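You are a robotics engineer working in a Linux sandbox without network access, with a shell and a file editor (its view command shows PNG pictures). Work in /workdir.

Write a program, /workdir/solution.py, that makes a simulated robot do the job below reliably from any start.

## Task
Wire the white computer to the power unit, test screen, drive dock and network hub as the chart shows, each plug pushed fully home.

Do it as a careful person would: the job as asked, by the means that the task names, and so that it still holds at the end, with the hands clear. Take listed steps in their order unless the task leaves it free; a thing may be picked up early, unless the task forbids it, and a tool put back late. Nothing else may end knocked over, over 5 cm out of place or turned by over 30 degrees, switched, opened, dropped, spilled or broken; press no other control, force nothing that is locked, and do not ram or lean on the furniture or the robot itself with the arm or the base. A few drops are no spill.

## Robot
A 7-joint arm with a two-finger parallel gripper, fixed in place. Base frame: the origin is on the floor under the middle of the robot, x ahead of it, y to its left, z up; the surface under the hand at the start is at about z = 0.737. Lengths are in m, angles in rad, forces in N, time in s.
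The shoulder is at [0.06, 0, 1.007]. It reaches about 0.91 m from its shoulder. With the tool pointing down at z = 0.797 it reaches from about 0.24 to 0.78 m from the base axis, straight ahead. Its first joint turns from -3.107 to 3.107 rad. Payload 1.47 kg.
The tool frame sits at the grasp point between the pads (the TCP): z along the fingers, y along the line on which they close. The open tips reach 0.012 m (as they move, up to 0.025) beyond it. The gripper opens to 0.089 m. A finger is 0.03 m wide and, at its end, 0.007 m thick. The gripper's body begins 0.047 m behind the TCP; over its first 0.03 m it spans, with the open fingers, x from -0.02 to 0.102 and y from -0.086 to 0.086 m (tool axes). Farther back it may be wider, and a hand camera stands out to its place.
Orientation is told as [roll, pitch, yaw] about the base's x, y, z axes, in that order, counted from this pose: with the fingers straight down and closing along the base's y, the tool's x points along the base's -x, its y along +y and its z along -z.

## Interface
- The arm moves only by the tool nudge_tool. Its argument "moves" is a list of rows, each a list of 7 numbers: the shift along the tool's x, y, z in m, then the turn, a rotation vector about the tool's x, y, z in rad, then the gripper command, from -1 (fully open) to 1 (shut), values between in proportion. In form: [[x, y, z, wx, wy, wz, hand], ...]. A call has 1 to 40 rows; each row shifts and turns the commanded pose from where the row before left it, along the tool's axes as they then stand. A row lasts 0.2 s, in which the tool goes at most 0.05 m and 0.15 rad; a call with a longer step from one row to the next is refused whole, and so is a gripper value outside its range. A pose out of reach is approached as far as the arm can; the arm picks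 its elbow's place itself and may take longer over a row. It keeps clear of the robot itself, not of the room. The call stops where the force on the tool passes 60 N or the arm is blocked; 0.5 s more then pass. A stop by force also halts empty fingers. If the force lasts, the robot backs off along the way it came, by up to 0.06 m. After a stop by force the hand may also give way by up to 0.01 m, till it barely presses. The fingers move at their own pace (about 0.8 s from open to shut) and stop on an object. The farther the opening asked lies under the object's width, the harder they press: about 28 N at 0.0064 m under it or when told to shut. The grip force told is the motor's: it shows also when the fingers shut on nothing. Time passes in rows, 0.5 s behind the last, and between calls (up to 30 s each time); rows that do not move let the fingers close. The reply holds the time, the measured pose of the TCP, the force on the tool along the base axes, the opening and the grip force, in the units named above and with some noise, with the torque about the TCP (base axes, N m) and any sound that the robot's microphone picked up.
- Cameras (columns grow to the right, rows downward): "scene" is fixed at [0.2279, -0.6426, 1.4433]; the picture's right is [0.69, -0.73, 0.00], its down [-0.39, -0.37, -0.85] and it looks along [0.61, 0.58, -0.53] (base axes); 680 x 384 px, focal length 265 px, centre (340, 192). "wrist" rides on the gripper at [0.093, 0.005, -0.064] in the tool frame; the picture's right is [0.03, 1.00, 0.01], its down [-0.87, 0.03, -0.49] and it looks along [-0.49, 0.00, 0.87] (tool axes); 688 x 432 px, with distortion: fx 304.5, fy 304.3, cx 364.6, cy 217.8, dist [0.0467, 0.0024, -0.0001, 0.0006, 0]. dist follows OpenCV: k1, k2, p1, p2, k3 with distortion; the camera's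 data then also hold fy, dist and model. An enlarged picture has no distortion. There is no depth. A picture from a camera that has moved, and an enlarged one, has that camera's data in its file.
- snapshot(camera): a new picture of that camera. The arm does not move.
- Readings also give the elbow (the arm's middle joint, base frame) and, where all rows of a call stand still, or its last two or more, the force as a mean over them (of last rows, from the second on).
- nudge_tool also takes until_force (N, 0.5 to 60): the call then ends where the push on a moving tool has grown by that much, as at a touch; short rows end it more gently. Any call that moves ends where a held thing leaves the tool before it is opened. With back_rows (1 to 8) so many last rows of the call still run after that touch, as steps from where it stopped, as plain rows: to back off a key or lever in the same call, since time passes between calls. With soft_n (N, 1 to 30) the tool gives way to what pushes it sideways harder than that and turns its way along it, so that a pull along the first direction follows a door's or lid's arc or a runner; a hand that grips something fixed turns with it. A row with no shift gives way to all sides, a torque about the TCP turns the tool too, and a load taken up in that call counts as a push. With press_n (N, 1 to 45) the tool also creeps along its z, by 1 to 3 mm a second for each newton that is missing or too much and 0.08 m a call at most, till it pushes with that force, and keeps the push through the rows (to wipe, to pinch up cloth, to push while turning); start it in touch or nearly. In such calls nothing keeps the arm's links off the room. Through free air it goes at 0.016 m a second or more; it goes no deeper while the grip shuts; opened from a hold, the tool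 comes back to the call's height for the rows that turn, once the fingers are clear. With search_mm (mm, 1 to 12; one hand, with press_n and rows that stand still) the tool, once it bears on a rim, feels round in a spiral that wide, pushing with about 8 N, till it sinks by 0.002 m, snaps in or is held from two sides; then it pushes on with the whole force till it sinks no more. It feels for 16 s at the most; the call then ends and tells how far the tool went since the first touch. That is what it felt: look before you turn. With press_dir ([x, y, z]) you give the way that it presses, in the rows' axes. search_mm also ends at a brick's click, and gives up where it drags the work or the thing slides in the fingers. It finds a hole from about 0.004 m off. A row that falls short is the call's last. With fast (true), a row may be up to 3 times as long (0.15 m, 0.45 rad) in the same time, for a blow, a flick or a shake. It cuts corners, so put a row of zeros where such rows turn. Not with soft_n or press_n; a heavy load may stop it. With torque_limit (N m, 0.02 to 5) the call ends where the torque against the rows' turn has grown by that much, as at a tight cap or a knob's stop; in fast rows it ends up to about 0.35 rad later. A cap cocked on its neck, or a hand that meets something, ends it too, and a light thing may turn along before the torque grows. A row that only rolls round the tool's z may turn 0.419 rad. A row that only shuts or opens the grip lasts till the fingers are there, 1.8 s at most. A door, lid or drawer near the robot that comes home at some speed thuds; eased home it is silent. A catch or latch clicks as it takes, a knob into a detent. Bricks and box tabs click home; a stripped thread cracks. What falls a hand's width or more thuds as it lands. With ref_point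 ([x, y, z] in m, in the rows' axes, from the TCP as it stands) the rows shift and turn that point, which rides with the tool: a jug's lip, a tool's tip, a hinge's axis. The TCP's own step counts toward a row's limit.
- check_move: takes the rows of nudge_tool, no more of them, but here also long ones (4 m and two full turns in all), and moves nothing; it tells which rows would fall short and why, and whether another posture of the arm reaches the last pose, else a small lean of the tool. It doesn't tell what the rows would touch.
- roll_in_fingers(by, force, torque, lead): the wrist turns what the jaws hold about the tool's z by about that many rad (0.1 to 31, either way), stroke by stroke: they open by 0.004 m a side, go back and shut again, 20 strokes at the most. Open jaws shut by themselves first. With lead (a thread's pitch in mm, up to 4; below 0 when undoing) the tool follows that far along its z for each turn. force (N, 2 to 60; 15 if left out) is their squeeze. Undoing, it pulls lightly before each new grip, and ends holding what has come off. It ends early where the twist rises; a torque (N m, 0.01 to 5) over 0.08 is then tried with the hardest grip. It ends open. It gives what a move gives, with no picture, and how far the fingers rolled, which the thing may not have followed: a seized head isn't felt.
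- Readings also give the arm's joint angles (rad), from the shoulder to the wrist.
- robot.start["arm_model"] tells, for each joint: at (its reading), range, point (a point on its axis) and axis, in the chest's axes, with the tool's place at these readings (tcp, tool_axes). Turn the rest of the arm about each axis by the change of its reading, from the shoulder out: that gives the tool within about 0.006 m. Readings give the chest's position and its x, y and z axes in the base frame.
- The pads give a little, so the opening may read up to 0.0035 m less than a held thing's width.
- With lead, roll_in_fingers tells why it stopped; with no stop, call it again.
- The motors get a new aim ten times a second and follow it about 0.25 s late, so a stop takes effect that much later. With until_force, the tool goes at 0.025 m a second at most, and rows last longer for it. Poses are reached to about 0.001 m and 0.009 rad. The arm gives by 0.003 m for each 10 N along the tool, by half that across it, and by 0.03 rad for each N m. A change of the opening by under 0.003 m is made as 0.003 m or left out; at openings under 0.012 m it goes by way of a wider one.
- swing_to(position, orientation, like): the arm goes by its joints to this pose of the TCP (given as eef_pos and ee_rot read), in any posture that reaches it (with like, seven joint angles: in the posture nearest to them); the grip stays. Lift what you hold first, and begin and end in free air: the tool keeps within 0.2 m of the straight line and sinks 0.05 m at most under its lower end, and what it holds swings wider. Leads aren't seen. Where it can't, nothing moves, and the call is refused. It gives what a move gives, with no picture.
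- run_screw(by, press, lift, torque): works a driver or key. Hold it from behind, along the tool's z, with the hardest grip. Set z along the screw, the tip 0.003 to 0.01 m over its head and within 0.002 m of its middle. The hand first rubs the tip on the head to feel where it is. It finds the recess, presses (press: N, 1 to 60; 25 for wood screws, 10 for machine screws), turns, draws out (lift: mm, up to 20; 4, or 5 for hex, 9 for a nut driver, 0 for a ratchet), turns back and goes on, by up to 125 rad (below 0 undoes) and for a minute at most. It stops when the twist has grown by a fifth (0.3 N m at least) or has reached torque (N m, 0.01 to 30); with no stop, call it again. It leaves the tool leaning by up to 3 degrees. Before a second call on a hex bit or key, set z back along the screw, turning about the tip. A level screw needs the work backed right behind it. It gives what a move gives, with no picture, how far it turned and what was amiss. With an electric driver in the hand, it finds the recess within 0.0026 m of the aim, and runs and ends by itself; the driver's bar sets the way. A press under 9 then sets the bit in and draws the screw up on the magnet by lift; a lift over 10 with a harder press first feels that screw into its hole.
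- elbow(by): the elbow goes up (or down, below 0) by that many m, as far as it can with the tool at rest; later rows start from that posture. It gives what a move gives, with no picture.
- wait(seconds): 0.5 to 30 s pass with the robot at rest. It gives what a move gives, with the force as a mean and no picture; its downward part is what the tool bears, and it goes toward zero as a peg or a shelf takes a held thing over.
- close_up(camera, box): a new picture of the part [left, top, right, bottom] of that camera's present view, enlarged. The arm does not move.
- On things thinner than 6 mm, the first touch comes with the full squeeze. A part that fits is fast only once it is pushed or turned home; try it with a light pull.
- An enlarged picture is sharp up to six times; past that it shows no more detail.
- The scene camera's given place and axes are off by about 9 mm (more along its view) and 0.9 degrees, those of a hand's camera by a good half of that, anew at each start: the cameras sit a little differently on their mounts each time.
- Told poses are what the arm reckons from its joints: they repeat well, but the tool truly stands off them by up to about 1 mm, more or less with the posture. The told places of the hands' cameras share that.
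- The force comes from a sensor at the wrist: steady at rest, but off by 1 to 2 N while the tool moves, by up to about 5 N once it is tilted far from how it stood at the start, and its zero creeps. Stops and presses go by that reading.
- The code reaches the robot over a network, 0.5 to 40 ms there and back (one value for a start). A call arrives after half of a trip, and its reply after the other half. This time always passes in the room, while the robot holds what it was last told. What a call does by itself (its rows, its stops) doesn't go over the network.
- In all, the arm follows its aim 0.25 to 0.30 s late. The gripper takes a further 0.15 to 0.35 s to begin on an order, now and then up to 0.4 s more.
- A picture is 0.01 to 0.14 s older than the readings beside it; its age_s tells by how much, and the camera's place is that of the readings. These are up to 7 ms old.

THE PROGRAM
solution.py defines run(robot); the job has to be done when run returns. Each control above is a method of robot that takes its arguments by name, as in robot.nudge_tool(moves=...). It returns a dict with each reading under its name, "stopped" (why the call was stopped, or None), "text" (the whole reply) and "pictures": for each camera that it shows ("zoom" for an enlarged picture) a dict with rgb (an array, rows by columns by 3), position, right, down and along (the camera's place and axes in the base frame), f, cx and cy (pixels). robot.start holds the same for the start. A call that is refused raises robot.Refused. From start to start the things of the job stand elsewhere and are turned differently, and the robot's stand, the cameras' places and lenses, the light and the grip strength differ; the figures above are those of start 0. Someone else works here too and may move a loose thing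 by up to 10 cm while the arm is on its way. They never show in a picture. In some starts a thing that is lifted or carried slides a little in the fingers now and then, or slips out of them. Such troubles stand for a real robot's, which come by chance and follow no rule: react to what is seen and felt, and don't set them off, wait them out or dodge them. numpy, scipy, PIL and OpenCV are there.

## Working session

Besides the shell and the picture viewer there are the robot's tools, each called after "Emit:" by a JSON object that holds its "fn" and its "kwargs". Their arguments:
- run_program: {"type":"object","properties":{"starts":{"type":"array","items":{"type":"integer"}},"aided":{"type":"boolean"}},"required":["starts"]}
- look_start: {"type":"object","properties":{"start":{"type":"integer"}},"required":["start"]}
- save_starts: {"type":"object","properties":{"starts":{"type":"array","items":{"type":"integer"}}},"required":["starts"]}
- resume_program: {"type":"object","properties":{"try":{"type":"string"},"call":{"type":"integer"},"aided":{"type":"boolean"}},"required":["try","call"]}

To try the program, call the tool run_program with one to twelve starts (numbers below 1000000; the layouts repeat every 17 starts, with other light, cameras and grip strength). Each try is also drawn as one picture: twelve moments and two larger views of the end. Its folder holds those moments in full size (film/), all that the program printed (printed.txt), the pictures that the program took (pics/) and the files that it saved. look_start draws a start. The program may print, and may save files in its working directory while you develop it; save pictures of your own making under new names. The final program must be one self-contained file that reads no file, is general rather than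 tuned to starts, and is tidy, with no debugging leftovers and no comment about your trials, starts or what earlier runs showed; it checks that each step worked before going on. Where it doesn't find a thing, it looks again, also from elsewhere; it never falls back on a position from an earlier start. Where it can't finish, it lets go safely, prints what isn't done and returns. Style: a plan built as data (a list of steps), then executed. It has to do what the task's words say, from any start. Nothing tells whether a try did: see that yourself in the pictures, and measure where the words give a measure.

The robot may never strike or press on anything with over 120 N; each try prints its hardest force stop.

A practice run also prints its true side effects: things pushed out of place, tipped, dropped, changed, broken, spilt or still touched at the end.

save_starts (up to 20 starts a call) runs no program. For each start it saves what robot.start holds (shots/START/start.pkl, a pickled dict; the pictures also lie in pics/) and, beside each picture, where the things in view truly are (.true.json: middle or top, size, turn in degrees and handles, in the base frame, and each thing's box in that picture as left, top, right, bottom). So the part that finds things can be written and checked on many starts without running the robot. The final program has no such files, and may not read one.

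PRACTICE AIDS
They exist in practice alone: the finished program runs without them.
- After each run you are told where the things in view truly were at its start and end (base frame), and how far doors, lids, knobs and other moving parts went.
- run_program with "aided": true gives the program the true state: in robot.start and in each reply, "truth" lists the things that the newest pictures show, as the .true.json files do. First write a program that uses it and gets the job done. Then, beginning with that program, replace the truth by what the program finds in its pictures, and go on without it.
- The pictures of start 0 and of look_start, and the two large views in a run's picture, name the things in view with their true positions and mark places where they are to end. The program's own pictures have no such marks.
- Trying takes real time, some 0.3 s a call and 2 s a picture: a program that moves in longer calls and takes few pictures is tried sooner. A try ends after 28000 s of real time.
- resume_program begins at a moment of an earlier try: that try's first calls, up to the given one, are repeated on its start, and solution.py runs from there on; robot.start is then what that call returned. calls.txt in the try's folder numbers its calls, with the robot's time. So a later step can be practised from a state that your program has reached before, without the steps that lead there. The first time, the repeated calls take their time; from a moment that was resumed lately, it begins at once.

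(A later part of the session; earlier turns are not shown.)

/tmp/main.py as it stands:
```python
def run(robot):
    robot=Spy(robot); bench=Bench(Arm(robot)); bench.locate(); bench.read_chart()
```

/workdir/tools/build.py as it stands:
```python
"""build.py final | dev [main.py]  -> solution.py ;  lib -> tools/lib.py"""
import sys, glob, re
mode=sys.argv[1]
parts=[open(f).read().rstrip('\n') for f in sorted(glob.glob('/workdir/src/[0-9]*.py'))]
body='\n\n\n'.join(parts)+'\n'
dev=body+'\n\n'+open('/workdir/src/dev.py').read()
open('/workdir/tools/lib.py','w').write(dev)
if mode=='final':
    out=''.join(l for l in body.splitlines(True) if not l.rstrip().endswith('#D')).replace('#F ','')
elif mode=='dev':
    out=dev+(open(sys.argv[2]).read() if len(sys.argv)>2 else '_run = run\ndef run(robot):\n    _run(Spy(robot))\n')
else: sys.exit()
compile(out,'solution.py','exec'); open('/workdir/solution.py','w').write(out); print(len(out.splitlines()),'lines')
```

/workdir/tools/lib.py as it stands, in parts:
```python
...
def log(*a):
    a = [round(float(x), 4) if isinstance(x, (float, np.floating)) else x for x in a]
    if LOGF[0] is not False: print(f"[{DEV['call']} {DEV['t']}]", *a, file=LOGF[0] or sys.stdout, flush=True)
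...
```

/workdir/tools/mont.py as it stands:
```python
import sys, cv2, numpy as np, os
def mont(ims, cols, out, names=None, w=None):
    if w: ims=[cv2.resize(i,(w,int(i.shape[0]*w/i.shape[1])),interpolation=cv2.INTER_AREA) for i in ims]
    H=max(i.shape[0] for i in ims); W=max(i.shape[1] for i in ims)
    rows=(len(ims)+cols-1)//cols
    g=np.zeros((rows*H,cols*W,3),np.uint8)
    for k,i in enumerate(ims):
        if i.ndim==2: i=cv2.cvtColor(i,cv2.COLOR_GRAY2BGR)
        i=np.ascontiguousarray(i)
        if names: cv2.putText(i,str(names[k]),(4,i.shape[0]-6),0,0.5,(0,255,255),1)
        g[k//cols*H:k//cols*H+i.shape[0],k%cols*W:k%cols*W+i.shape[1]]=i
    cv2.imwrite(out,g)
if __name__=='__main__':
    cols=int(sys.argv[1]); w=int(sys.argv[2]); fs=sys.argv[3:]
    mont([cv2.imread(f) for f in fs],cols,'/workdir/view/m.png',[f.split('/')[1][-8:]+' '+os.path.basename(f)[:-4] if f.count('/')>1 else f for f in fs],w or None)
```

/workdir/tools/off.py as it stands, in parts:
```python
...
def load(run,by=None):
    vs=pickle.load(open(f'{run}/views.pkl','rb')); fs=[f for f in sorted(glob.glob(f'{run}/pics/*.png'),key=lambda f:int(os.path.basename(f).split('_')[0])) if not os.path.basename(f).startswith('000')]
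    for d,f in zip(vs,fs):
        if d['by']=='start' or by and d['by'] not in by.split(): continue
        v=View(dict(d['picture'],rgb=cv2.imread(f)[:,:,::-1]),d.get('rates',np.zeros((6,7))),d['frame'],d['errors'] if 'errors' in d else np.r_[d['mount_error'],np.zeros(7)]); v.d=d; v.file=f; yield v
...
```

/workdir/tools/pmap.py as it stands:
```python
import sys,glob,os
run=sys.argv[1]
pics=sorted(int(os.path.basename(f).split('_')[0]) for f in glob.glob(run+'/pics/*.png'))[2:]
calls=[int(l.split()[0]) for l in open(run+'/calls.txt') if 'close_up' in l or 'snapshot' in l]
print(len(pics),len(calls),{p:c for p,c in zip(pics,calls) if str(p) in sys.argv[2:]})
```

Emit:
{"fn": "run_program", "kwargs": {"starts": [17001,17002,17004,17005,17006,17008,17009,17010,17011,17012,17016,17020]}}

```text
start 17001: the program ran to its end; ended at 558 s after 398 calls; force stops 0; side effects: none; picture: runs/066_start17001/film.png
truly, at the start (base frame, m): black lead middle [0.403, 0.25, 0.739]; black plug middle [0.358, 0.439, 0.742], turned 3.0 degrees; black plug middle [0.455, 0.066, 0.742], turned -161.0 degrees; yellow lead middle [0.495, 0.18, 0.739]; yellow plug middle [0.47, 0.371, 0.742], turned 31.0 degrees; yellow plug middle [0.505, -0.016, 0.742], turned -174.0 degrees; white lead middle [0.534, 0.326, 0.74]; white plug middle [0.52, 0.487, 0.741], turned 22.0 degrees; white plug middle [0.526, 0.162, 0.742], turned 175.0 degrees; blue lead middle [0.546, 0.154, 0.739]; blue plug middle [0.51, 0.309, 0.741], turned 14.0 degrees; blue plug middle [0.574, -0.003, 0.741], turned -172.0 degrees
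truly, at the end (base frame, m): black lead middle [0.437, 0.505, 0.756]; black plug middle [0.5, 0.625, 0.772], turned -77.0 degrees; black plug middle [0.551, 0.403, 0.772], turned -78.0 degrees; yellow lead middle [0.527, 0.108, 0.758]; yellow plug middle [0.594, 0.224, 0.772], turned -77.0 degrees; yellow plug middle [0.641, 0.017, 0.772], turned -78.0 degrees; white lead middle [0.465, 0.425, 0.764]; white plug middle [0.527, 0.508, 0.772], turned -77.0 degrees; white plug middle [0.56, 0.36, 0.773], turned -78.0 degrees; blue lead middle [0.517, 0.19, 0.759]; blue plug middle [0.581, 0.268, 0.772], turned -77.0 degrees; blue plug middle [0.612, 0.136, 0.772], turned -77.0 degrees
All eight plugs are home.

start 17002: the program ran to its end; ended at 720 s after 492 calls; force stops 0; side effects: none; picture: runs/066_start17002/film.png
truly, at the start (base frame, m): black lead middle [0.403, 0.331, 0.739]; black plug middle [0.378, 0.523, 0.741], turned -17.0 degrees; black plug middle [0.486, 0.16, 0.741], turned -132.0 degrees; yellow lead middle [0.384, 0.195, 0.739]; yellow plug middle [0.446, 0.376, 0.748], turned -31.0 degrees; yellow plug middle [0.362, 0.001, 0.742], turned 175.0 degrees; white lead middle [0.455, 0.501, 0.738]; white plug middle [0.545, 0.589, 0.741], turned -82.0 degrees; white plug middle [0.475, 0.353, 0.741], turned -145.0 degrees; blue lead middle [0.535, 0.151, 0.738]; blue plug middle [0.554, 0.306, 0.74], turned 1.0 degrees; blue plug middle [0.459, 0.027, 0.74], turned 126.0 degrees
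truly, at the end (base frame, m): black lead middle [0.512, 0.455, 0.753]; black plug middle [0.604, 0.571, 0.77], turned -91.0 degrees; black plug middle [0.597, 0.344, 0.771], turned -92.0 degrees; yellow lead middle [0.497, 0.062, 0.757]; yellow plug middle [0.593, 0.16, 0.771], turned -91.0 degrees; yellow plug middle [0.586, -0.053, 0.771], turned -93.0 degrees; white lead middle [0.52, 0.39, 0.754]; white plug middle [0.6, 0.452, 0.771], turned -91.0 degrees; white plug middle [0.595, 0.3, 0.771], turned -92.0 degrees; blue lead middle [0.51, 0.149, 0.759]; blue plug middle [0.592, 0.206, 0.771], turned -92.0 degrees; blue plug middle [0.588, 0.07, 0.771], turned -92.0 degrees
All eight plugs are home.

start 17004: the program ran to its end; ended at 596 s after 424 calls; force stops 0; side effects: none; picture: runs/066_start17004/film.png
truly, at the start (base frame, m): black lead middle [0.332, 0.309, 0.725]; black plug middle [0.416, 0.443, 0.737], turned -81.0 degrees; black plug middle [0.367, 0.123, 0.737], turned -154.0 degrees; yellow lead middle [0.331, -0.035, 0.728]; yellow plug middle [0.411, 0.121, 0.738], turned -52.0 degrees; yellow plug middle [0.381, -0.206, 0.738], turned -131.0 degrees; white lead middle [0.44, 0.151, 0.734]; white plug middle [0.42, 0.313, 0.737], turned 12.0 degrees; white plug middle [0.448, -0.013, 0.737], turned -179.0 degrees; blue lead middle [0.527, 0.081, 0.734]; blue plug middle [0.514, 0.236, 0.736], turned 21.0 degrees; blue plug middle [0.522, -0.073, 0.736], turned 156.0 degrees
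truly, at the end (base frame, m): black lead middle [0.511, 0.346, 0.748]; black plug middle [0.602, 0.454, 0.767], turned -91.0 degrees; black plug middle [0.599, 0.226, 0.766], turned -91.0 degrees; yellow lead middle [0.508, -0.055, 0.75]; yellow plug middle [0.6, 0.042, 0.767], turned -90.0 degrees; yellow plug middle [0.597, -0.171, 0.767], turned -91.0 degrees; white lead middle [0.518, 0.266, 0.755]; white plug middle [0.6, 0.334, 0.767], turned -91.0 degrees; white plug middle [0.599, 0.182, 0.767], turned -91.0 degrees; blue lead middle [0.517, 0.024, 0.751]; blue plug middle [0.598, 0.088, 0.767], turned -91.0 degrees; blue plug middle [0.597, -0.048, 0.767], turned -91.0 degrees
All eight plugs are home.

start 17005: the program ran to its end; ended at 560 s after 404 calls; force stops 0; side effects: none; picture: runs/066_start17005/film.png
truly, at the start (base frame, m): black lead middle [0.381, 0.349, 0.742]; black plug middle [0.439, 0.531, 0.745], turned -32.0 degrees; black plug middle [0.391, 0.152, 0.745], turned -170.0 degrees; yellow lead middle [0.54, 0.23, 0.744]; yellow plug middle [0.54, 0.424, 0.746], turned -8.0 degrees; yellow plug middle [0.528, 0.039, 0.746], turned 163.0 degrees; white lead middle [0.494, 0.374, 0.742]; white plug middle [0.495, 0.538, 0.745], turned 8.0 degrees; white plug middle [0.457, 0.216, 0.745], turned 163.0 degrees; blue lead middle [0.577, 0.112, 0.742]; blue plug middle [0.546, 0.268, 0.744], turned 9.0 degrees; blue plug middle [0.62, -0.042, 0.744], turned -163.0 degrees
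truly, at the end (base frame, m): black lead middle [0.469, 0.496, 0.759]; black plug middle [0.539, 0.619, 0.775], turned -80.0 degrees; black plug middle [0.578, 0.394, 0.775], turned -80.0 degrees; yellow lead middle [0.537, 0.099, 0.759]; yellow plug middle [0.611, 0.213, 0.775], turned -80.0 degrees; yellow plug middle [0.647, 0.003, 0.775], turned -80.0 degrees; white lead middle [0.492, 0.416, 0.759]; white plug middle [0.559, 0.501, 0.775], turned -81.0 degrees; white plug middle [0.585, 0.351, 0.775], turned -80.0 degrees; blue lead middle [0.532, 0.184, 0.762]; blue plug middle [0.601, 0.258, 0.775], turned -81.0 degrees; blue plug middle [0.624, 0.124, 0.775], turned -80.0 degrees
All eight plugs are home.

start 17006: the program ran to its end; ended at 674 s after 480 calls; force stops 0; side effects: none; picture: runs/066_start17006/film.png
truly, at the start (base frame, m): black lead middle [0.409, 0.218, 0.735]; black plug middle [0.427, 0.413, 0.738], turned 7.0 degrees; black plug middle [0.366, 0.025, 0.738], turned 168.0 degrees; yellow lead middle [0.42, 0.032, 0.735]; yellow plug middle [0.462, 0.224, 0.739], turned -12.0 degrees; yellow plug middle [0.372, -0.158, 0.739], turned 163.0 degrees; white lead middle [0.497, 0.34, 0.735]; white plug middle [0.486, 0.49, 0.738], turned 37.0 degrees; white plug middle [0.515, 0.179, 0.738], turned -168.0 degrees; blue lead middle [0.542, 0.05, 0.735]; blue plug middle [0.574, 0.202, 0.737], turned 11.0 degrees; blue plug middle [0.47, -0.089, 0.737], turned 140.0 degrees
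truly, at the end (base frame, m): black lead middle [0.535, 0.377, 0.752]; black plug middle [0.629, 0.484, 0.768], turned -93.0 degrees; black plug middle [0.618, 0.257, 0.767], turned -93.0 degrees; yellow lead middle [0.514, -0.024, 0.754]; yellow plug middle [0.611, 0.073, 0.769], turned -93.0 degrees; yellow plug middle [0.6, -0.14, 0.768], turned -93.0 degrees; white lead middle [0.54, 0.304, 0.756]; white plug middle [0.623, 0.364, 0.768], turned -92.0 degrees; white plug middle [0.616, 0.213, 0.768], turned -93.0 degrees; blue lead middle [0.528, 0.063, 0.756]; blue plug middle [0.611, 0.119, 0.768], turned -93.0 degrees; blue plug middle [0.604, -0.017, 0.768], turned -93.0 degrees
plug in the yellow network lead: the plug is not home
All eight plugs are home.

start 17008: the program ran to its end; ended at 676 s after 474 calls; force stops 0; side effects: none; picture: runs/066_start17008/film.png
truly, at the start (base frame, m): black lead middle [0.523, 0.289, 0.75]; black plug middle [0.58, 0.456, 0.753], turned -45.0 degrees; black plug middle [0.516, 0.096, 0.753], turned 174.0 degrees; yellow lead middle [0.348, 0.232, 0.742]; yellow plug middle [0.421, 0.376, 0.755], turned -66.0 degrees; yellow plug middle [0.393, 0.051, 0.754], turned -152.0 degrees; white lead middle [0.471, 0.391, 0.75]; white plug middle [0.529, 0.522, 0.753], turned -46.0 degrees; white plug middle [0.512, 0.242, 0.753], turned -151.0 degrees; blue lead middle [0.583, 0.081, 0.75]; blue plug middle [0.589, 0.241, 0.752], turned 0.0 degrees; blue plug middle [0.559, -0.075, 0.752], turned 166.0 degrees
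truly, at the end (base frame, m): black lead middle [0.551, 0.457, 0.769]; black plug middle [0.647, 0.555, 0.783], turned -94.0 degrees; black plug middle [0.629, 0.328, 0.784], turned -95.0 degrees; yellow lead middle [0.517, 0.051, 0.769]; yellow plug middle [0.617, 0.144, 0.783], turned -94.0 degrees; yellow plug middle [0.6, -0.068, 0.783], turned -94.0 degrees; white lead middle [0.55, 0.373, 0.773]; white plug middle [0.638, 0.435, 0.783], turned -95.0 degrees; white plug middle [0.626, 0.284, 0.783], turned -94.0 degrees; blue lead middle [0.533, 0.135, 0.771]; blue plug middle [0.618, 0.19, 0.783], turned -94.0 degrees; blue plug middle [0.608, 0.054, 0.783], turned -94.0 degrees
All eight plugs are home.

start 17009: the program ran to its end; ended at 614 s after 434 calls; force stops 0; side effects: none; picture: runs/066_start17009/film.png
truly, at the start (base frame, m): black lead middle [0.466, 0.206, 0.747]; black plug middle [0.506, 0.397, 0.748], turned -20.0 degrees; black plug middle [0.471, 0.007, 0.748], turned -175.0 degrees; yellow lead middle [0.451, 0.016, 0.745]; yellow plug middle [0.514, 0.196, 0.749], turned -4.0 degrees; yellow plug middle [0.412, -0.176, 0.749], turned 176.0 degrees; white lead middle [0.567, 0.232, 0.745]; white plug middle [0.562, 0.393, 0.748], turned 1.0 degrees; white plug middle [0.541, 0.08, 0.748], turned 152.0 degrees; blue lead middle [0.579, -0.005, 0.745]; blue plug middle [0.644, 0.133, 0.747], turned -7.0 degrees; blue plug middle [0.472, -0.111, 0.747], turned 136.0 degrees
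truly, at the end (base frame, m): black lead middle [0.603, 0.327, 0.759]; black plug middle [0.717, 0.413, 0.778], turned -103.0 degrees; black plug middle [0.662, 0.192, 0.778], turned -104.0 degrees; yellow lead middle [0.509, -0.06, 0.763]; yellow plug middle [0.62, 0.012, 0.778], turned -104.0 degrees; yellow plug middle [0.568, -0.194, 0.778], turned -104.0 degrees; white lead middle [0.592, 0.25, 0.768]; white plug middle [0.688, 0.296, 0.778], turned -104.0 degrees; white plug middle [0.651, 0.149, 0.779], turned -104.0 degrees; blue lead middle [0.541, 0.024, 0.764]; blue plug middle [0.629, 0.058, 0.778], turned -104.0 degrees; blue plug middle [0.596, -0.074, 0.778], turned -104.0 degrees
All eight plugs are home.

start 17010: the program ran to its end; ended at 657 s after 453 calls; force stops 0; side effects: none; picture: runs/066_start17010/film.png
truly, at the start (base frame, m): black lead middle [0.42, 0.415, 0.736]; black plug middle [0.412, 0.225, 0.739], turned 161.0 degrees; yellow lead middle [0.489, 0.256, 0.736]; yellow plug middle [0.593, 0.408, 0.739], turned -56.0 degrees; yellow plug middle [0.427, 0.072, 0.739], turned 161.0 degrees; white lead middle [0.47, 0.38, 0.736]; white plug middle [0.483, 0.544, 0.738], turned -3.0 degrees; white plug middle [0.461, 0.215, 0.738], turned 180.0 degrees; blue lead middle [0.501, 0.105, 0.736]; blue plug middle [0.566, 0.247, 0.738], turned -23.0 degrees; blue plug middle [0.503, -0.032, 0.738], turned -134.0 degrees
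truly, at the end (base frame, m): black lead middle [0.508, 0.496, 0.752]; black plug middle [0.6, 0.602, 0.769], turned -91.0 degrees; black plug middle [0.594, 0.375, 0.769], turned -92.0 degrees; yellow lead middle [0.496, 0.092, 0.755]; yellow plug middle [0.591, 0.19, 0.769], turned -91.0 degrees; yellow plug middle [0.585, -0.022, 0.769], turned -92.0 degrees; white lead middle [0.512, 0.415, 0.759]; white plug middle [0.597, 0.482, 0.769], turned -92.0 degrees; white plug middle [0.593, 0.331, 0.768], turned -92.0 degrees; blue lead middle [0.51, 0.178, 0.757]; blue plug middle [0.59, 0.237, 0.769], turned -92.0 degrees; blue plug middle [0.586, 0.1, 0.769], turned -90.0 degrees
All eight plugs are home.

start 17011: the program ran to its end; ended at 580 s after 402 calls; force stops 0; side effects: none; picture: runs/066_start17011/film.png
truly, at the start (base frame, m): black lead middle [0.433, 0.282, 0.748]; black plug middle [0.403, 0.479, 0.751], turned 9.0 degrees; black plug middle [0.464, 0.084, 0.751], turned -171.0 degrees; yellow lead middle [0.416, 0.16, 0.748]; yellow plug middle [0.384, 0.351, 0.751], turned 21.0 degrees; yellow plug middle [0.376, -0.025, 0.751], turned 156.0 degrees; white lead middle [0.532, 0.282, 0.748]; white plug middle [0.507, 0.444, 0.75], turned 5.0 degrees; white plug middle [0.543, 0.119, 0.75], turned -180.0 degrees; blue lead middle [0.516, 0.044, 0.747]; blue plug middle [0.492, 0.196, 0.75], turned 24.0 degrees; blue plug middle [0.46, -0.094, 0.75], turned 141.0 degrees
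truly, at the end (base frame, m): black lead middle [0.479, 0.374, 0.765]; black plug middle [0.569, 0.483, 0.781], turned -89.0 degrees; black plug middle [0.571, 0.255, 0.781], turned -90.0 degrees; yellow lead middle [0.482, -0.03, 0.768]; yellow plug middle [0.574, 0.071, 0.781], turned -89.0 degrees; yellow plug middle [0.575, -0.142, 0.781], turned -90.0 degrees; white lead middle [0.488, 0.29, 0.766]; white plug middle [0.57, 0.363, 0.78], turned -90.0 degrees; white plug middle [0.571, 0.211, 0.781], turned -90.0 degrees; blue lead middle [0.49, 0.055, 0.769]; blue plug middle [0.571, 0.117, 0.781], turned -89.0 degrees; blue plug middle [0.572, -0.019, 0.78], turned -90.0 degrees
All eight plugs are home.

start 17012: the program ran to its end; ended at 563 s after 403 calls; force stops 0; side effects: none; picture: runs/066_start17012/film.png
truly, at the start (base frame, m): black lead middle [0.39, 0.297, 0.74]; black plug middle [0.4, 0.494, 0.743], turned -9.0 degrees; black plug middle [0.396, 0.098, 0.743], turned 180.0 degrees; yellow lead middle [0.395, 0.228, 0.744]; yellow plug middle [0.411, 0.417, 0.744], turned -15.0 degrees; yellow plug middle [0.441, 0.039, 0.744], turned -159.0 degrees; white lead middle [0.505, 0.311, 0.74]; white plug middle [0.51, 0.475, 0.743], turned 0.0 degrees; white plug middle [0.512, 0.149, 0.743], turned -161.0 degrees; blue lead middle [0.478, 0.121, 0.74]; blue plug middle [0.453, 0.279, 0.742], turned 11.0 degrees; blue plug middle [0.503, -0.036, 0.742], turned -169.0 degrees
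truly, at the end (base frame, m): black lead middle [0.518, 0.419, 0.757]; black plug middle [0.615, 0.521, 0.773], turned -94.0 degrees; black plug middle [0.6, 0.293, 0.773], turned -94.0 degrees; yellow lead middle [0.492, 0.015, 0.759]; yellow plug middle [0.59, 0.109, 0.773], turned -93.0 degrees; yellow plug middle [0.577, -0.103, 0.773], turned -94.0 degrees; white lead middle [0.522, 0.337, 0.757]; white plug middle [0.607, 0.401, 0.773], turned -94.0 degrees; white plug middle [0.597, 0.249, 0.773], turned -94.0 degrees; blue lead middle [0.507, 0.099, 0.761]; blue plug middle [0.592, 0.156, 0.773], turned -94.0 degrees; blue plug middle [0.583, 0.02, 0.773], turned -94.0 degrees
All eight plugs are home.

start 17016: the program ran to its end; ended at 659 s after 469 calls; force stops 0; side effects: none; picture: runs/066_start17016/film.png
truly, at the start (base frame, m): black lead middle [0.418, 0.362, 0.74]; black plug middle [0.439, 0.193, 0.742], turned 156.0 degrees; yellow lead middle [0.455, 0.198, 0.739]; yellow plug middle [0.502, 0.374, 0.742], turned -17.0 degrees; yellow plug middle [0.436, 0.006, 0.742], turned 175.0 degrees; white lead middle [0.507, 0.392, 0.738]; white plug middle [0.48, 0.554, 0.741], turned 11.0 degrees; white plug middle [0.505, 0.23, 0.741], turned 172.0 degrees; blue lead middle [0.576, 0.141, 0.738]; blue plug middle [0.562, 0.299, 0.74], turned 1.0 degrees; blue plug middle [0.602, -0.016, 0.74], turned -170.0 degrees; cream top shell middle [0.621, -0.176, 0.74], turned -133.0 degrees
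truly, at the end (base frame, m): black lead middle [0.42, 0.5, 0.757]; black plug middle [0.479, 0.629, 0.771], turned -75.0 degrees; black plug middle [0.538, 0.408, 0.771], turned -75.0 degrees; yellow lead middle [0.526, 0.118, 0.758]; yellow plug middle [0.587, 0.231, 0.772], turned -75.0 degrees; yellow plug middle [0.642, 0.026, 0.771], turned -76.0 degrees; white lead middle [0.449, 0.425, 0.758]; white plug middle [0.51, 0.513, 0.771], turned -75.0 degrees; white plug middle [0.549, 0.366, 0.771], turned -75.0 degrees; blue lead middle [0.511, 0.195, 0.758]; blue plug middle [0.573, 0.275, 0.771], turned -75.0 degrees; blue plug middle [0.608, 0.144, 0.771], turned -75.0 degrees
plug in the yellow network lead: the plug is not home
All eight plugs are home.

start 17020: the program ran to its end; ended at 641 s after 462 calls; force stops 0; side effects: none; picture: runs/066_start17020/film.png
truly, at the start (base frame, m): black lead middle [0.55, 0.271, 0.739]; black plug middle [0.464, 0.442, 0.742], turned 53.0 degrees; black plug middle [0.552, 0.08, 0.742], turned 164.0 degrees; yellow lead middle [0.5, 0.178, 0.739]; yellow plug middle [0.463, 0.363, 0.742], turned 30.0 degrees; yellow plug middle [0.44, 0.005, 0.742], turned 143.0 degrees; white lead middle [0.514, 0.428, 0.74]; white plug middle [0.495, 0.59, 0.741], turned 12.0 degrees; white plug middle [0.531, 0.265, 0.742], turned -175.0 degrees; blue lead middle [0.609, 0.143, 0.739]; blue plug middle [0.587, 0.301, 0.741], turned 13.0 degrees; blue plug middle [0.605, -0.015, 0.741], turned 173.0 degrees
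truly, at the end (base frame, m): black lead middle [0.555, 0.442, 0.751]; black plug middle [0.647, 0.559, 0.772], turned -92.0 degrees; black plug middle [0.635, 0.331, 0.771], turned -92.0 degrees; yellow lead middle [0.53, 0.052, 0.758]; yellow plug middle [0.627, 0.147, 0.772], turned -93.0 degrees; yellow plug middle [0.616, -0.065, 0.772], turned -93.0 degrees; white lead middle [0.559, 0.382, 0.757]; white plug middle [0.641, 0.439, 0.772], turned -93.0 degrees; white plug middle [0.633, 0.288, 0.772], turned -93.0 degrees; blue lead middle [0.543, 0.137, 0.76]; blue plug middle [0.627, 0.194, 0.772], turned -93.0 degrees; blue plug middle [0.62, 0.058, 0.772], turned -93.0 degrees
All eight plugs are home.
```

```bash
cd /workdir; cat > /tmp/ends.py <<'E'
import numpy as np,glob,re
E={17001:[.5,.625,.551,.403,.594,.224,.641,.017,.527,.508,.56,.36,.581,.268,.612,.136],
17002:[.604,.571,.597,.344,.593,.16,.586,-.053,.6,.452,.595,.3,.592,.206,.588,.07],
17004:[.602,.454,.599,.226,.6,.042,.597,-.171,.6,.334,.599,.182,.598,.088,.597,-.048],
17005:[.539,.619,.578,.394,.611,.213,.647,.003,.559,.501,.585,.351,.601,.258,.624,.124],
17006:[.629,.484,.618,.257,.611,.073,.6,-.14,.623,.364,.616,.213,.611,.119,.604,-.017],
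17008:[.647,.555,.629,.328,.617,.144,.6,-.068,.638,.435,.626,.284,.618,.19,.608,.054],
17009:[.717,.413,.662,.192,.62,.012,.568,-.194,.688,.296,.651,.149,.629,.058,.596,-.074],
17010:[.6,.602,.594,.375,.591,.19,.585,-.022,.597,.482,.593,.331,.59,.237,.586,.1],
17011:[.569,.483,.571,.255,.574,.071,.575,-.142,.57,.363,.571,.211,.571,.117,.572,-.019],
17012:[.615,.521,.6,.293,.59,.109,.577,-.103,.607,.401,.597,.249,.592,.156,.583,.02],
17016:[.479,.629,.538,.408,.587,.231,.642,.026,.51,.513,.549,.366,.573,.275,.608,.144],
17020:[.647,.559,.635,.331,.627,.147,.616,-.065,.641,.439,.633,.288,.627,.194,.62,.058]}
F={}
for f in glob.glob('runs/0[3-6]*/log.txt'):
    m=re.search(r' frame \[(.*?)\]',open(f).read())
    if m: F.setdefault(int(f.split('start')[1].split('/')[0].split('_')[0])%17,[]).append(eval(m[1]))
ys=np.array([.32,.092,-.092,-.305,.2,.048,-.046,-.182])
for s,p in E.items():
    f=np.median(F[s%17],0); c,n=np.cos(f[3]),np.sin(f[3]); d=(np.reshape(p,(8,2))-f[:2])@np.array([[c,-n],[n,c]])
    print(s,'stands out mm',((-d[:,0]-.015)*1000).round(1),'side max',abs(d[:,1]-ys).max().round(4))
E
python3 /tmp/ends.py; for s in 17006 17016; do ls runs/066_start$s/pics/*zoom.png | sort -t/ -k4 -n | tail -8; done > /tmp/l; tools/py tools/mont.py 4 340 $(cat /tmp/l)
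```

```text
17001 stands out mm [-0.3 -0.3 -2.1 -1.6 -0.4  0.6  0.7  0.1] side max 0.001
17002 stands out mm [-0.9 -0.6 -2.  -1.3 -0.5  0.1  0.3  0.3] side max 0.0011
17004 stands out mm [-0.6  0.3 -2.5 -1.4  0.3 -0.2 -0.  -0.3] side max 0.0001
17005 stands out mm [-0.6 -0.7 -2.3 -2.  -0.2 -0.2 -0.1  0.1] side max 0.0006
17006 stands out mm [ 0.5  0.3 -1.8 -1.3  0.5  0.1  0.4  0.7] side max 0.0007
17008 stands out mm [ 0.1  0.3 -2.2 -1.9 -0.3 -0.2  0.4 -0.3] side max 0.0004
17009 stands out mm [-0.3 -0.1 -2.6 -1.6 -0.3  0.3 -0.2  0.1] side max 0.0005
17010 stands out mm [ 0.1 -0.2 -2.3 -2.2 -0.2 -0.4  0.   0.2] side max 0.0007
17011 stands out mm [-0.6 -0.8 -2.3 -1.6 -0.6 -0.4  0.3  0.4] side max 0.0007
17012 stands out mm [-0.9  0.1 -1.3 -1.3 -0.3  0.4 -0.4  0.3] side max 0.0005
17016 stands out mm [-0.  -0.  -1.8 -2.  -0.1  0.2  0.4  0.4] side max 0.0012
17020 stands out mm [-0.3 -0.4 -2.1 -2.2 -0.7 -0.6  0.4  0.2] side max 0.0006
```

View /workdir/view/m.png

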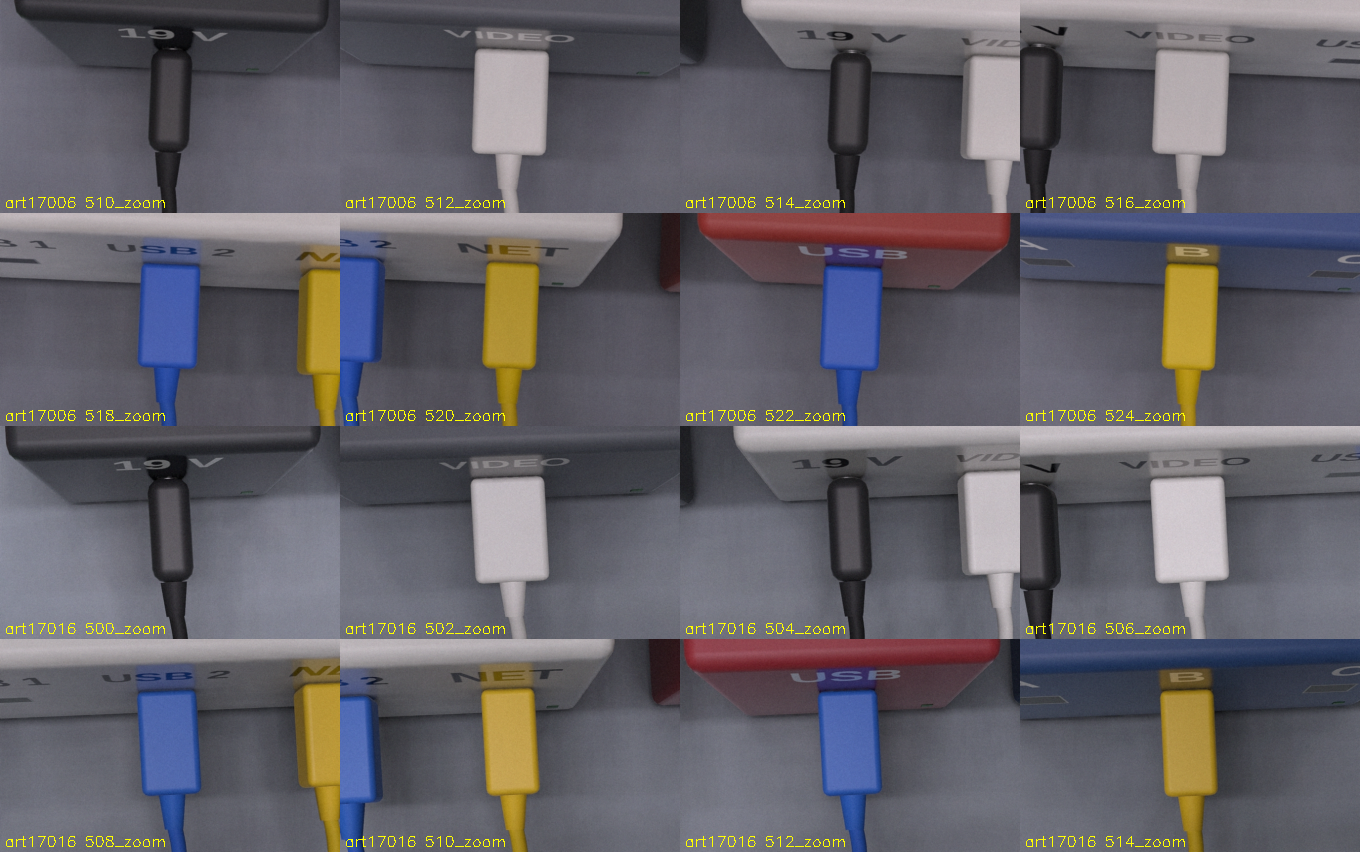

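View /workdir/runs/066_start17016/film.png

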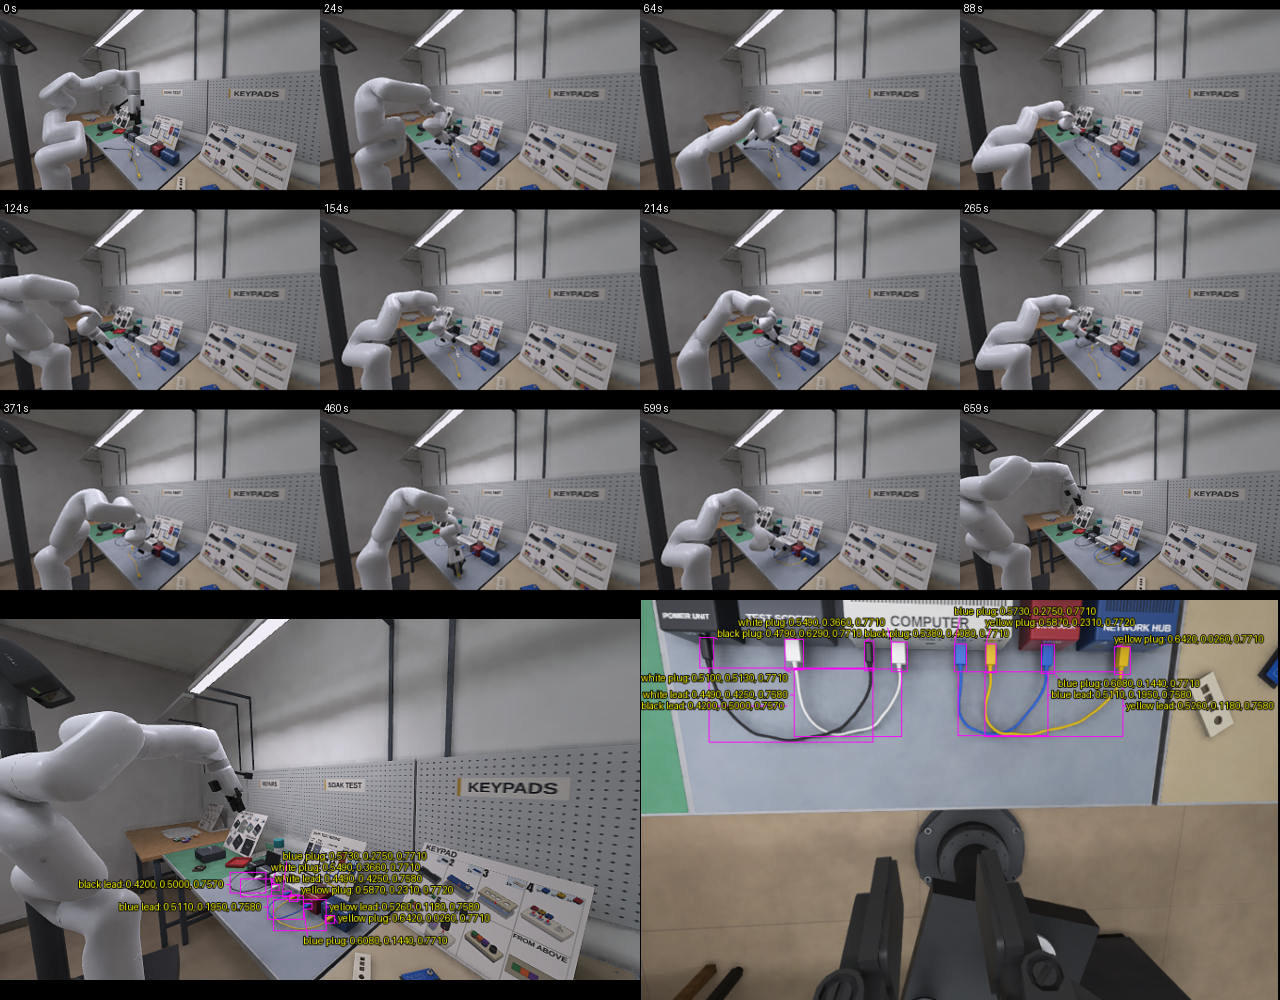

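```bash
cd /workdir; for s in 17006 17016; do ls runs/066_start$s/pics/*zoom.png | sort -t/ -k4 -n | head -n -8 | tail -32; done > /tmp/l; tools/py tools/mont.py 8 200 $(cat /tmp/l)
```

```text
(no output)
```

View /workdir/view/m.png

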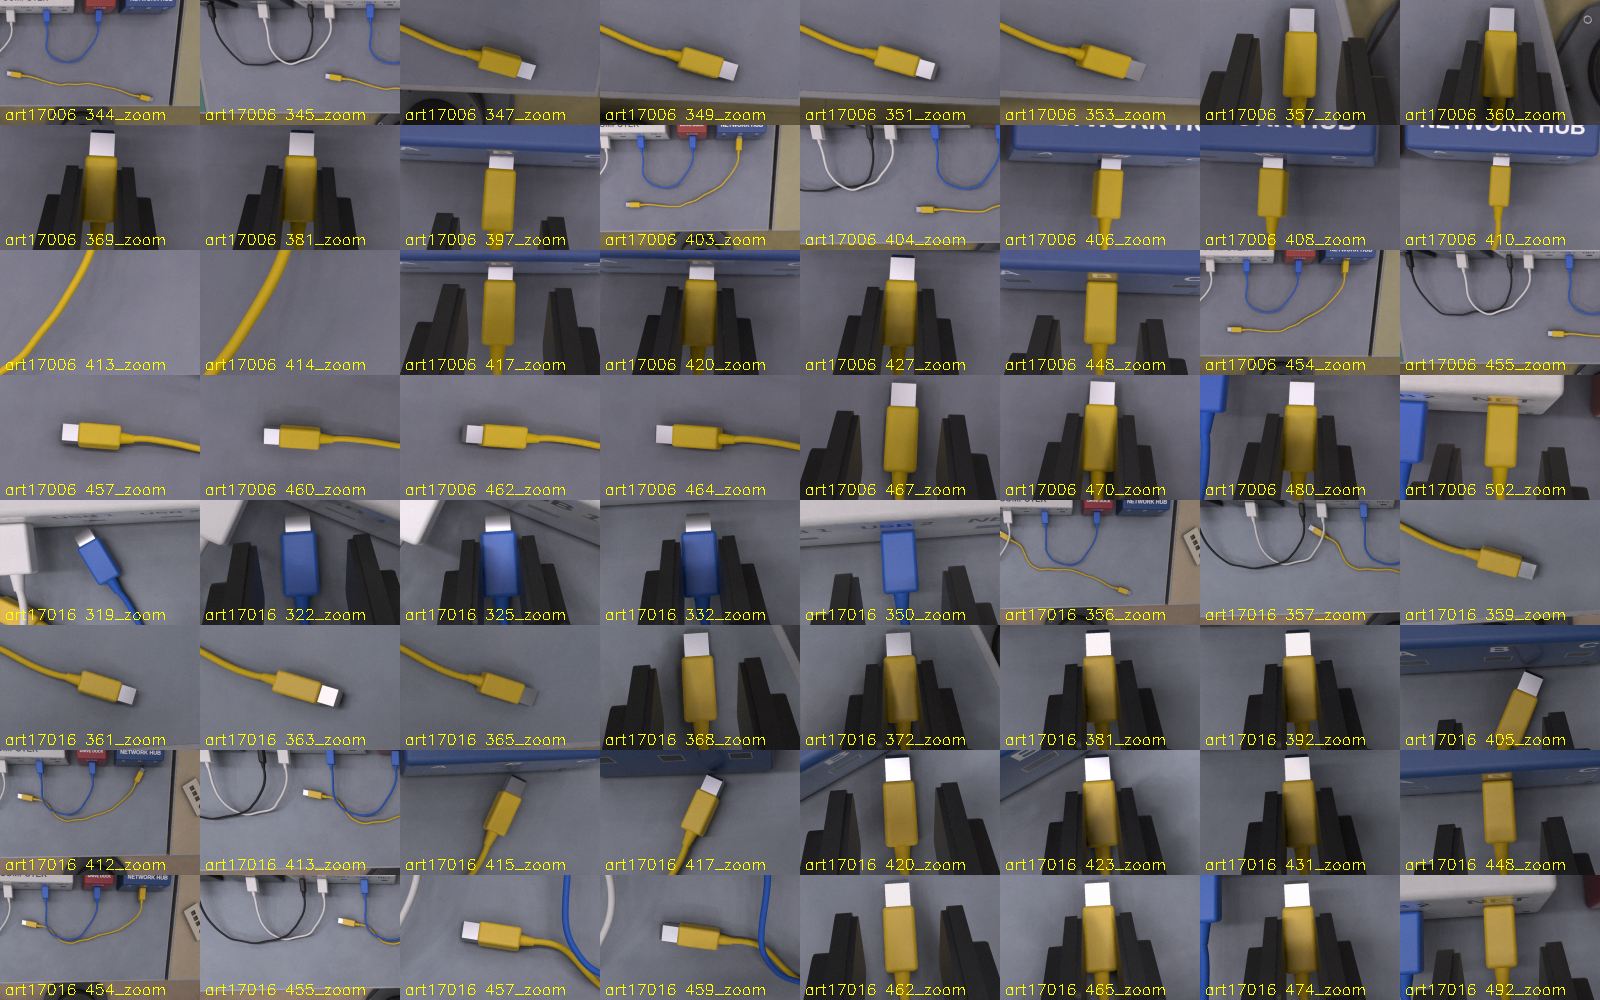

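```bash
cd /workdir; python3 tools/pmap.py runs/066_start17016 356 405; python3 tools/pmap.py runs/066_start17006 344 397; sed -n '/^class Hold/,/^def /p' src/50_hand.py; sed -n '/^def grasps/,/^def /p' src/50_hand.py; python3 tools/build.py dev
```

```text
104 104 {356: 313, 405: 360}
101 101 {344: 303, 397: 353}
class Hold:
    """How a plug sits in the fingers."""

    def __init__(self, pose, plug):
        self.offset = hand_axes(pose).T @ (plug[:3] - pose[:3]) * [1, 0.4, 1]  # the fingers centre it
        self.lean = pose[4] - plug[4]  # of the hand, when the plug is level
        self.twist = plug[5] - pose[5]  # of a plug that is held by its edges

    def gauge(self, lead, width):
        """Notes from the fingers' width whether they have righted the plug; tells whether that width fits."""
        twists = np.array([0.0, self.twist])
        excess = width + PAD_GIVE - lead.width * np.cos(twists) - lead.height * abs(np.sin(twists))
        best = abs(excess).argmin()
        self.twist = twists[best]
        return -0.001 < excess[best] < lead.corner / 2 + PAD_GIVE

    def plug(self, pose):
        return np.r_[pose[:3] + hand_axes(pose) @ self.offset, pose[3], pose[4] - self.lean, pose[5] + self.twist]

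    def pose(self, place, roll=0.0, heading=0.0):
        """The hand pose that holds the plug level with its middle at a place."""
        pose = np.r_[place, heading, self.lean, roll - self.twist]
        return shifted(pose, -hand_axes(pose) @ self.offset)


def rakes(lead, plug, tops):
def grasps(lead, plug, tops):
    """The hand poses and openings that take a plug by its sides, short of its front, best first.

    The fingers reach down to the bench where it is bare, and otherwise stay above the cords on it.
    They roll with a tilted plug, and take one that is tilted far by its edges.
    """
    roll = plug[5] - np.copysign(0.4, plug[5]) if abs(plug[5]) > 0.45 else plug[5] * (abs(plug[5]) > 0.1)
    along, _, up = plug_axes(np.r_[plug[:5], roll]).T
    leads, plugs = ([top.others(lead, least) for top in tops] for least in (THIN, THICK))
    for layers, floor, spares in ((leads, 0.001, (0.012, 0.006)), (plugs, CORD_WIDTH + 0.0005, (0.005,))):
        for lean, spare in itertools.product((0.8, 0.95, 0.65, 1.05, 0.45, 0.25), spares[bool(roll):] or spares):
            opening = lead.width + spare
            middle = plug[:3] + along * min(PLUG_LENGTH / 2 - 0.0035 - 0.03 * np.cos(lean - plug[4]), -0.002)
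            lowest = max(floor, 0.001 + abs(roll) * (opening / 2 + 0.007))
            pose = pinch_pose(middle - up * min(lead.height / 2 - 0.001, middle[2] - lowest), plug[3], lean, roll)
            if not (filled(tops, layers, finger_sweep(pose, lead.width, opening)).any()
                    or filled(tops, plugs, finger_sweep(pose, lead.width, opening, YELLOW.height)).any()):
                yield pose, opening


class Hold:
    """How a plug sits in the fingers."""

    def __init__(self, pose, plug):
        self.offset = hand_axes(pose).T @ (plug[:3] - pose[:3]) * [1, 0.4, 1]  # the fingers centre it
        self.lean = pose[4] - plug[4]  # of the hand, when the plug is level
        self.twist = plug[5] - pose[5]  # of a plug that is held by its edges

    def gauge(self, lead, width):
        """Notes from the fingers' width whether they have righted the plug; tells whether that width fits."""
        twists = np.array([0.0, self.twist])
        excess = width + PAD_GIVE - lead.width * np.cos(twists) - lead.height * abs(np.sin(twists))
        best = abs(excess).argmin()
        self.twist = twists[best]
        return -0.001 < excess[best] < lead.corner / 2 + PAD_GIVE

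    def plug(self, pose):
        return np.r_[pose[:3] + hand_axes(pose) @ self.offset, pose[3], pose[4] - self.lean, pose[5] + self.twist]

    def pose(self, place, roll=0.0, heading=0.0):
        """The hand pose that holds the plug level with its middle at a place."""
        pose = np.r_[place, heading, self.lean, roll - self.twist]
        return shifted(pose, -hand_axes(pose) @ self.offset)


def rakes(lead, plug, tops):
1580 lines
```

Emit:
{"fn": "run_program", "kwargs": {"starts": [17006,17016], "aided": true}}

```text
start 17006: the program ran to its end; ended at 576 s after 417 calls; force stops 0; side effects: none; picture: runs/067_start17006/film.png
truly, at the start (base frame, m): black lead middle [0.409, 0.218, 0.735]; black plug middle [0.427, 0.413, 0.738], turned 7.0 degrees; black plug middle [0.366, 0.025, 0.738], turned 168.0 degrees; yellow lead middle [0.42, 0.032, 0.735]; yellow plug middle [0.462, 0.224, 0.739], turned -12.0 degrees; yellow plug middle [0.372, -0.158, 0.739], turned 163.0 degrees; white lead middle [0.497, 0.34, 0.735]; white plug middle [0.486, 0.49, 0.738], turned 37.0 degrees; white plug middle [0.515, 0.179, 0.738], turned -168.0 degrees; blue lead middle [0.542, 0.05, 0.735]; blue plug middle [0.574, 0.202, 0.737], turned 11.0 degrees; blue plug middle [0.47, -0.089, 0.737], turned 140.0 degrees
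truly, at the end (base frame, m): black lead middle [0.535, 0.378, 0.751]; black plug middle [0.629, 0.484, 0.768], turned -92.0 degrees; black plug middle [0.618, 0.257, 0.767], turned -93.0 degrees; yellow lead middle [0.514, -0.024, 0.753]; yellow plug middle [0.611, 0.073, 0.768], turned -93.0 degrees; yellow plug middle [0.6, -0.14, 0.768], turned -93.0 degrees; white lead middle [0.54, 0.304, 0.756]; white plug middle [0.623, 0.364, 0.768], turned -93.0 degrees; white plug middle [0.616, 0.213, 0.768], turned -93.0 degrees; blue lead middle [0.528, 0.063, 0.755]; blue plug middle [0.611, 0.119, 0.768], turned -92.0 degrees; blue plug middle [0.604, -0.017, 0.768], turned -93.0 degrees
All eight plugs are home.

start 17016: the program ran to its end; ended at 599 s after 427 calls; force stops 0; side effects: none; picture: runs/067_start17016/film.png
truly, at the start (base frame, m): black lead middle [0.418, 0.362, 0.74]; black plug middle [0.439, 0.193, 0.742], turned 156.0 degrees; yellow lead middle [0.455, 0.198, 0.739]; yellow plug middle [0.502, 0.374, 0.742], turned -17.0 degrees; yellow plug middle [0.436, 0.006, 0.742], turned 175.0 degrees; white lead middle [0.507, 0.392, 0.738]; white plug middle [0.48, 0.554, 0.741], turned 11.0 degrees; white plug middle [0.505, 0.23, 0.741], turned 172.0 degrees; blue lead middle [0.576, 0.141, 0.738]; blue plug middle [0.562, 0.299, 0.74], turned 1.0 degrees; blue plug middle [0.602, -0.016, 0.74], turned -170.0 degrees; cream top shell middle [0.621, -0.176, 0.74], turned -133.0 degrees
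truly, at the end (base frame, m): black lead middle [0.419, 0.501, 0.758]; black plug middle [0.479, 0.629, 0.771], turned -75.0 degrees; black plug middle [0.538, 0.409, 0.771], turned -76.0 degrees; yellow lead middle [0.526, 0.118, 0.758]; yellow plug middle [0.587, 0.231, 0.772], turned -75.0 degrees; yellow plug middle [0.642, 0.025, 0.771], turned -75.0 degrees; white lead middle [0.449, 0.425, 0.758]; white plug middle [0.51, 0.513, 0.771], turned -75.0 degrees; white plug middle [0.549, 0.366, 0.771], turned -75.0 degrees; blue lead middle [0.511, 0.195, 0.758]; blue plug middle [0.573, 0.275, 0.771], turned -75.0 degrees; blue plug middle [0.608, 0.144, 0.771], turned -75.0 degrees
All eight plugs are home.
```

```bash
cd /workdir; python3 - <<'E'
import pickle
for s in (17016,17006):
    vs=pickle.load(open(f'runs/067_start{s}/views.pkl','rb'))
    print(s,[(v['call'],len(v['plugged']),v['aim'].round(2)[:2]) for v in vs if v['by']=='survey' and len(v['plugged'])==6])
E
C=$(python3 -c "
import pickle
print([v['call'] for v in pickle.load(open('runs/067_start17016/views.pkl','rb')) if v['by']=='survey' and len(v['plugged'])==6][0])"); python3 tools/resume.py runs/067_start17016 $C "DEV['tries']=1"
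```

```text
17016 [(318, 6, array([-0.2, -0.1])), (319, 6, array([-0.2, -0.1]))]
17006 [(300, 6, array([-0.2, -0.1])), (301, 6, array([-0.2, -0.1]))]
1593 lines
```

Emit:
{"fn": "resume_program", "kwargs": {"try": "066_start17016", "call": 312, "aided": true}}

```text
start 17016: the program ran to its end; ended at 525 s after 59 calls; force stops 0; side effects: none; picture: runs/068_start17016/film.png
truly, at the start (base frame, m): black lead middle [0.418, 0.362, 0.74]; black plug middle [0.439, 0.193, 0.742], turned 156.0 degrees; yellow lead middle [0.455, 0.198, 0.739]; yellow plug middle [0.502, 0.374, 0.742], turned -17.0 degrees; yellow plug middle [0.436, 0.006, 0.742], turned 175.0 degrees; white lead middle [0.507, 0.392, 0.738]; white plug middle [0.48, 0.554, 0.741], turned 11.0 degrees; white plug middle [0.505, 0.23, 0.741], turned 172.0 degrees; blue lead middle [0.576, 0.141, 0.738]; blue plug middle [0.562, 0.299, 0.74], turned 1.0 degrees; blue plug middle [0.602, -0.016, 0.74], turned -170.0 degrees; cream top shell middle [0.621, -0.176, 0.74], turned -133.0 degrees
truly, at the end (base frame, m): black lead middle [0.42, 0.5, 0.757]; black plug middle [0.479, 0.629, 0.771], turned -75.0 degrees; black plug middle [0.538, 0.408, 0.771], turned -75.0 degrees; yellow lead middle [0.507, 0.129, 0.739]; yellow plug middle [0.488, 0.303, 0.742], turned 2.0 degrees; yellow plug middle [0.625, -0.014, 0.742], turned -120.0 degrees; white lead middle [0.449, 0.425, 0.758]; white plug middle [0.51, 0.513, 0.771], turned -75.0 degrees; white plug middle [0.549, 0.366, 0.771], turned -75.0 degrees; blue lead middle [0.51, 0.194, 0.762]; blue plug middle [0.573, 0.275, 0.771], turned -75.0 degrees; blue plug middle [0.608, 0.144, 0.771], turned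 -75.0 degrees
6 plugged
```

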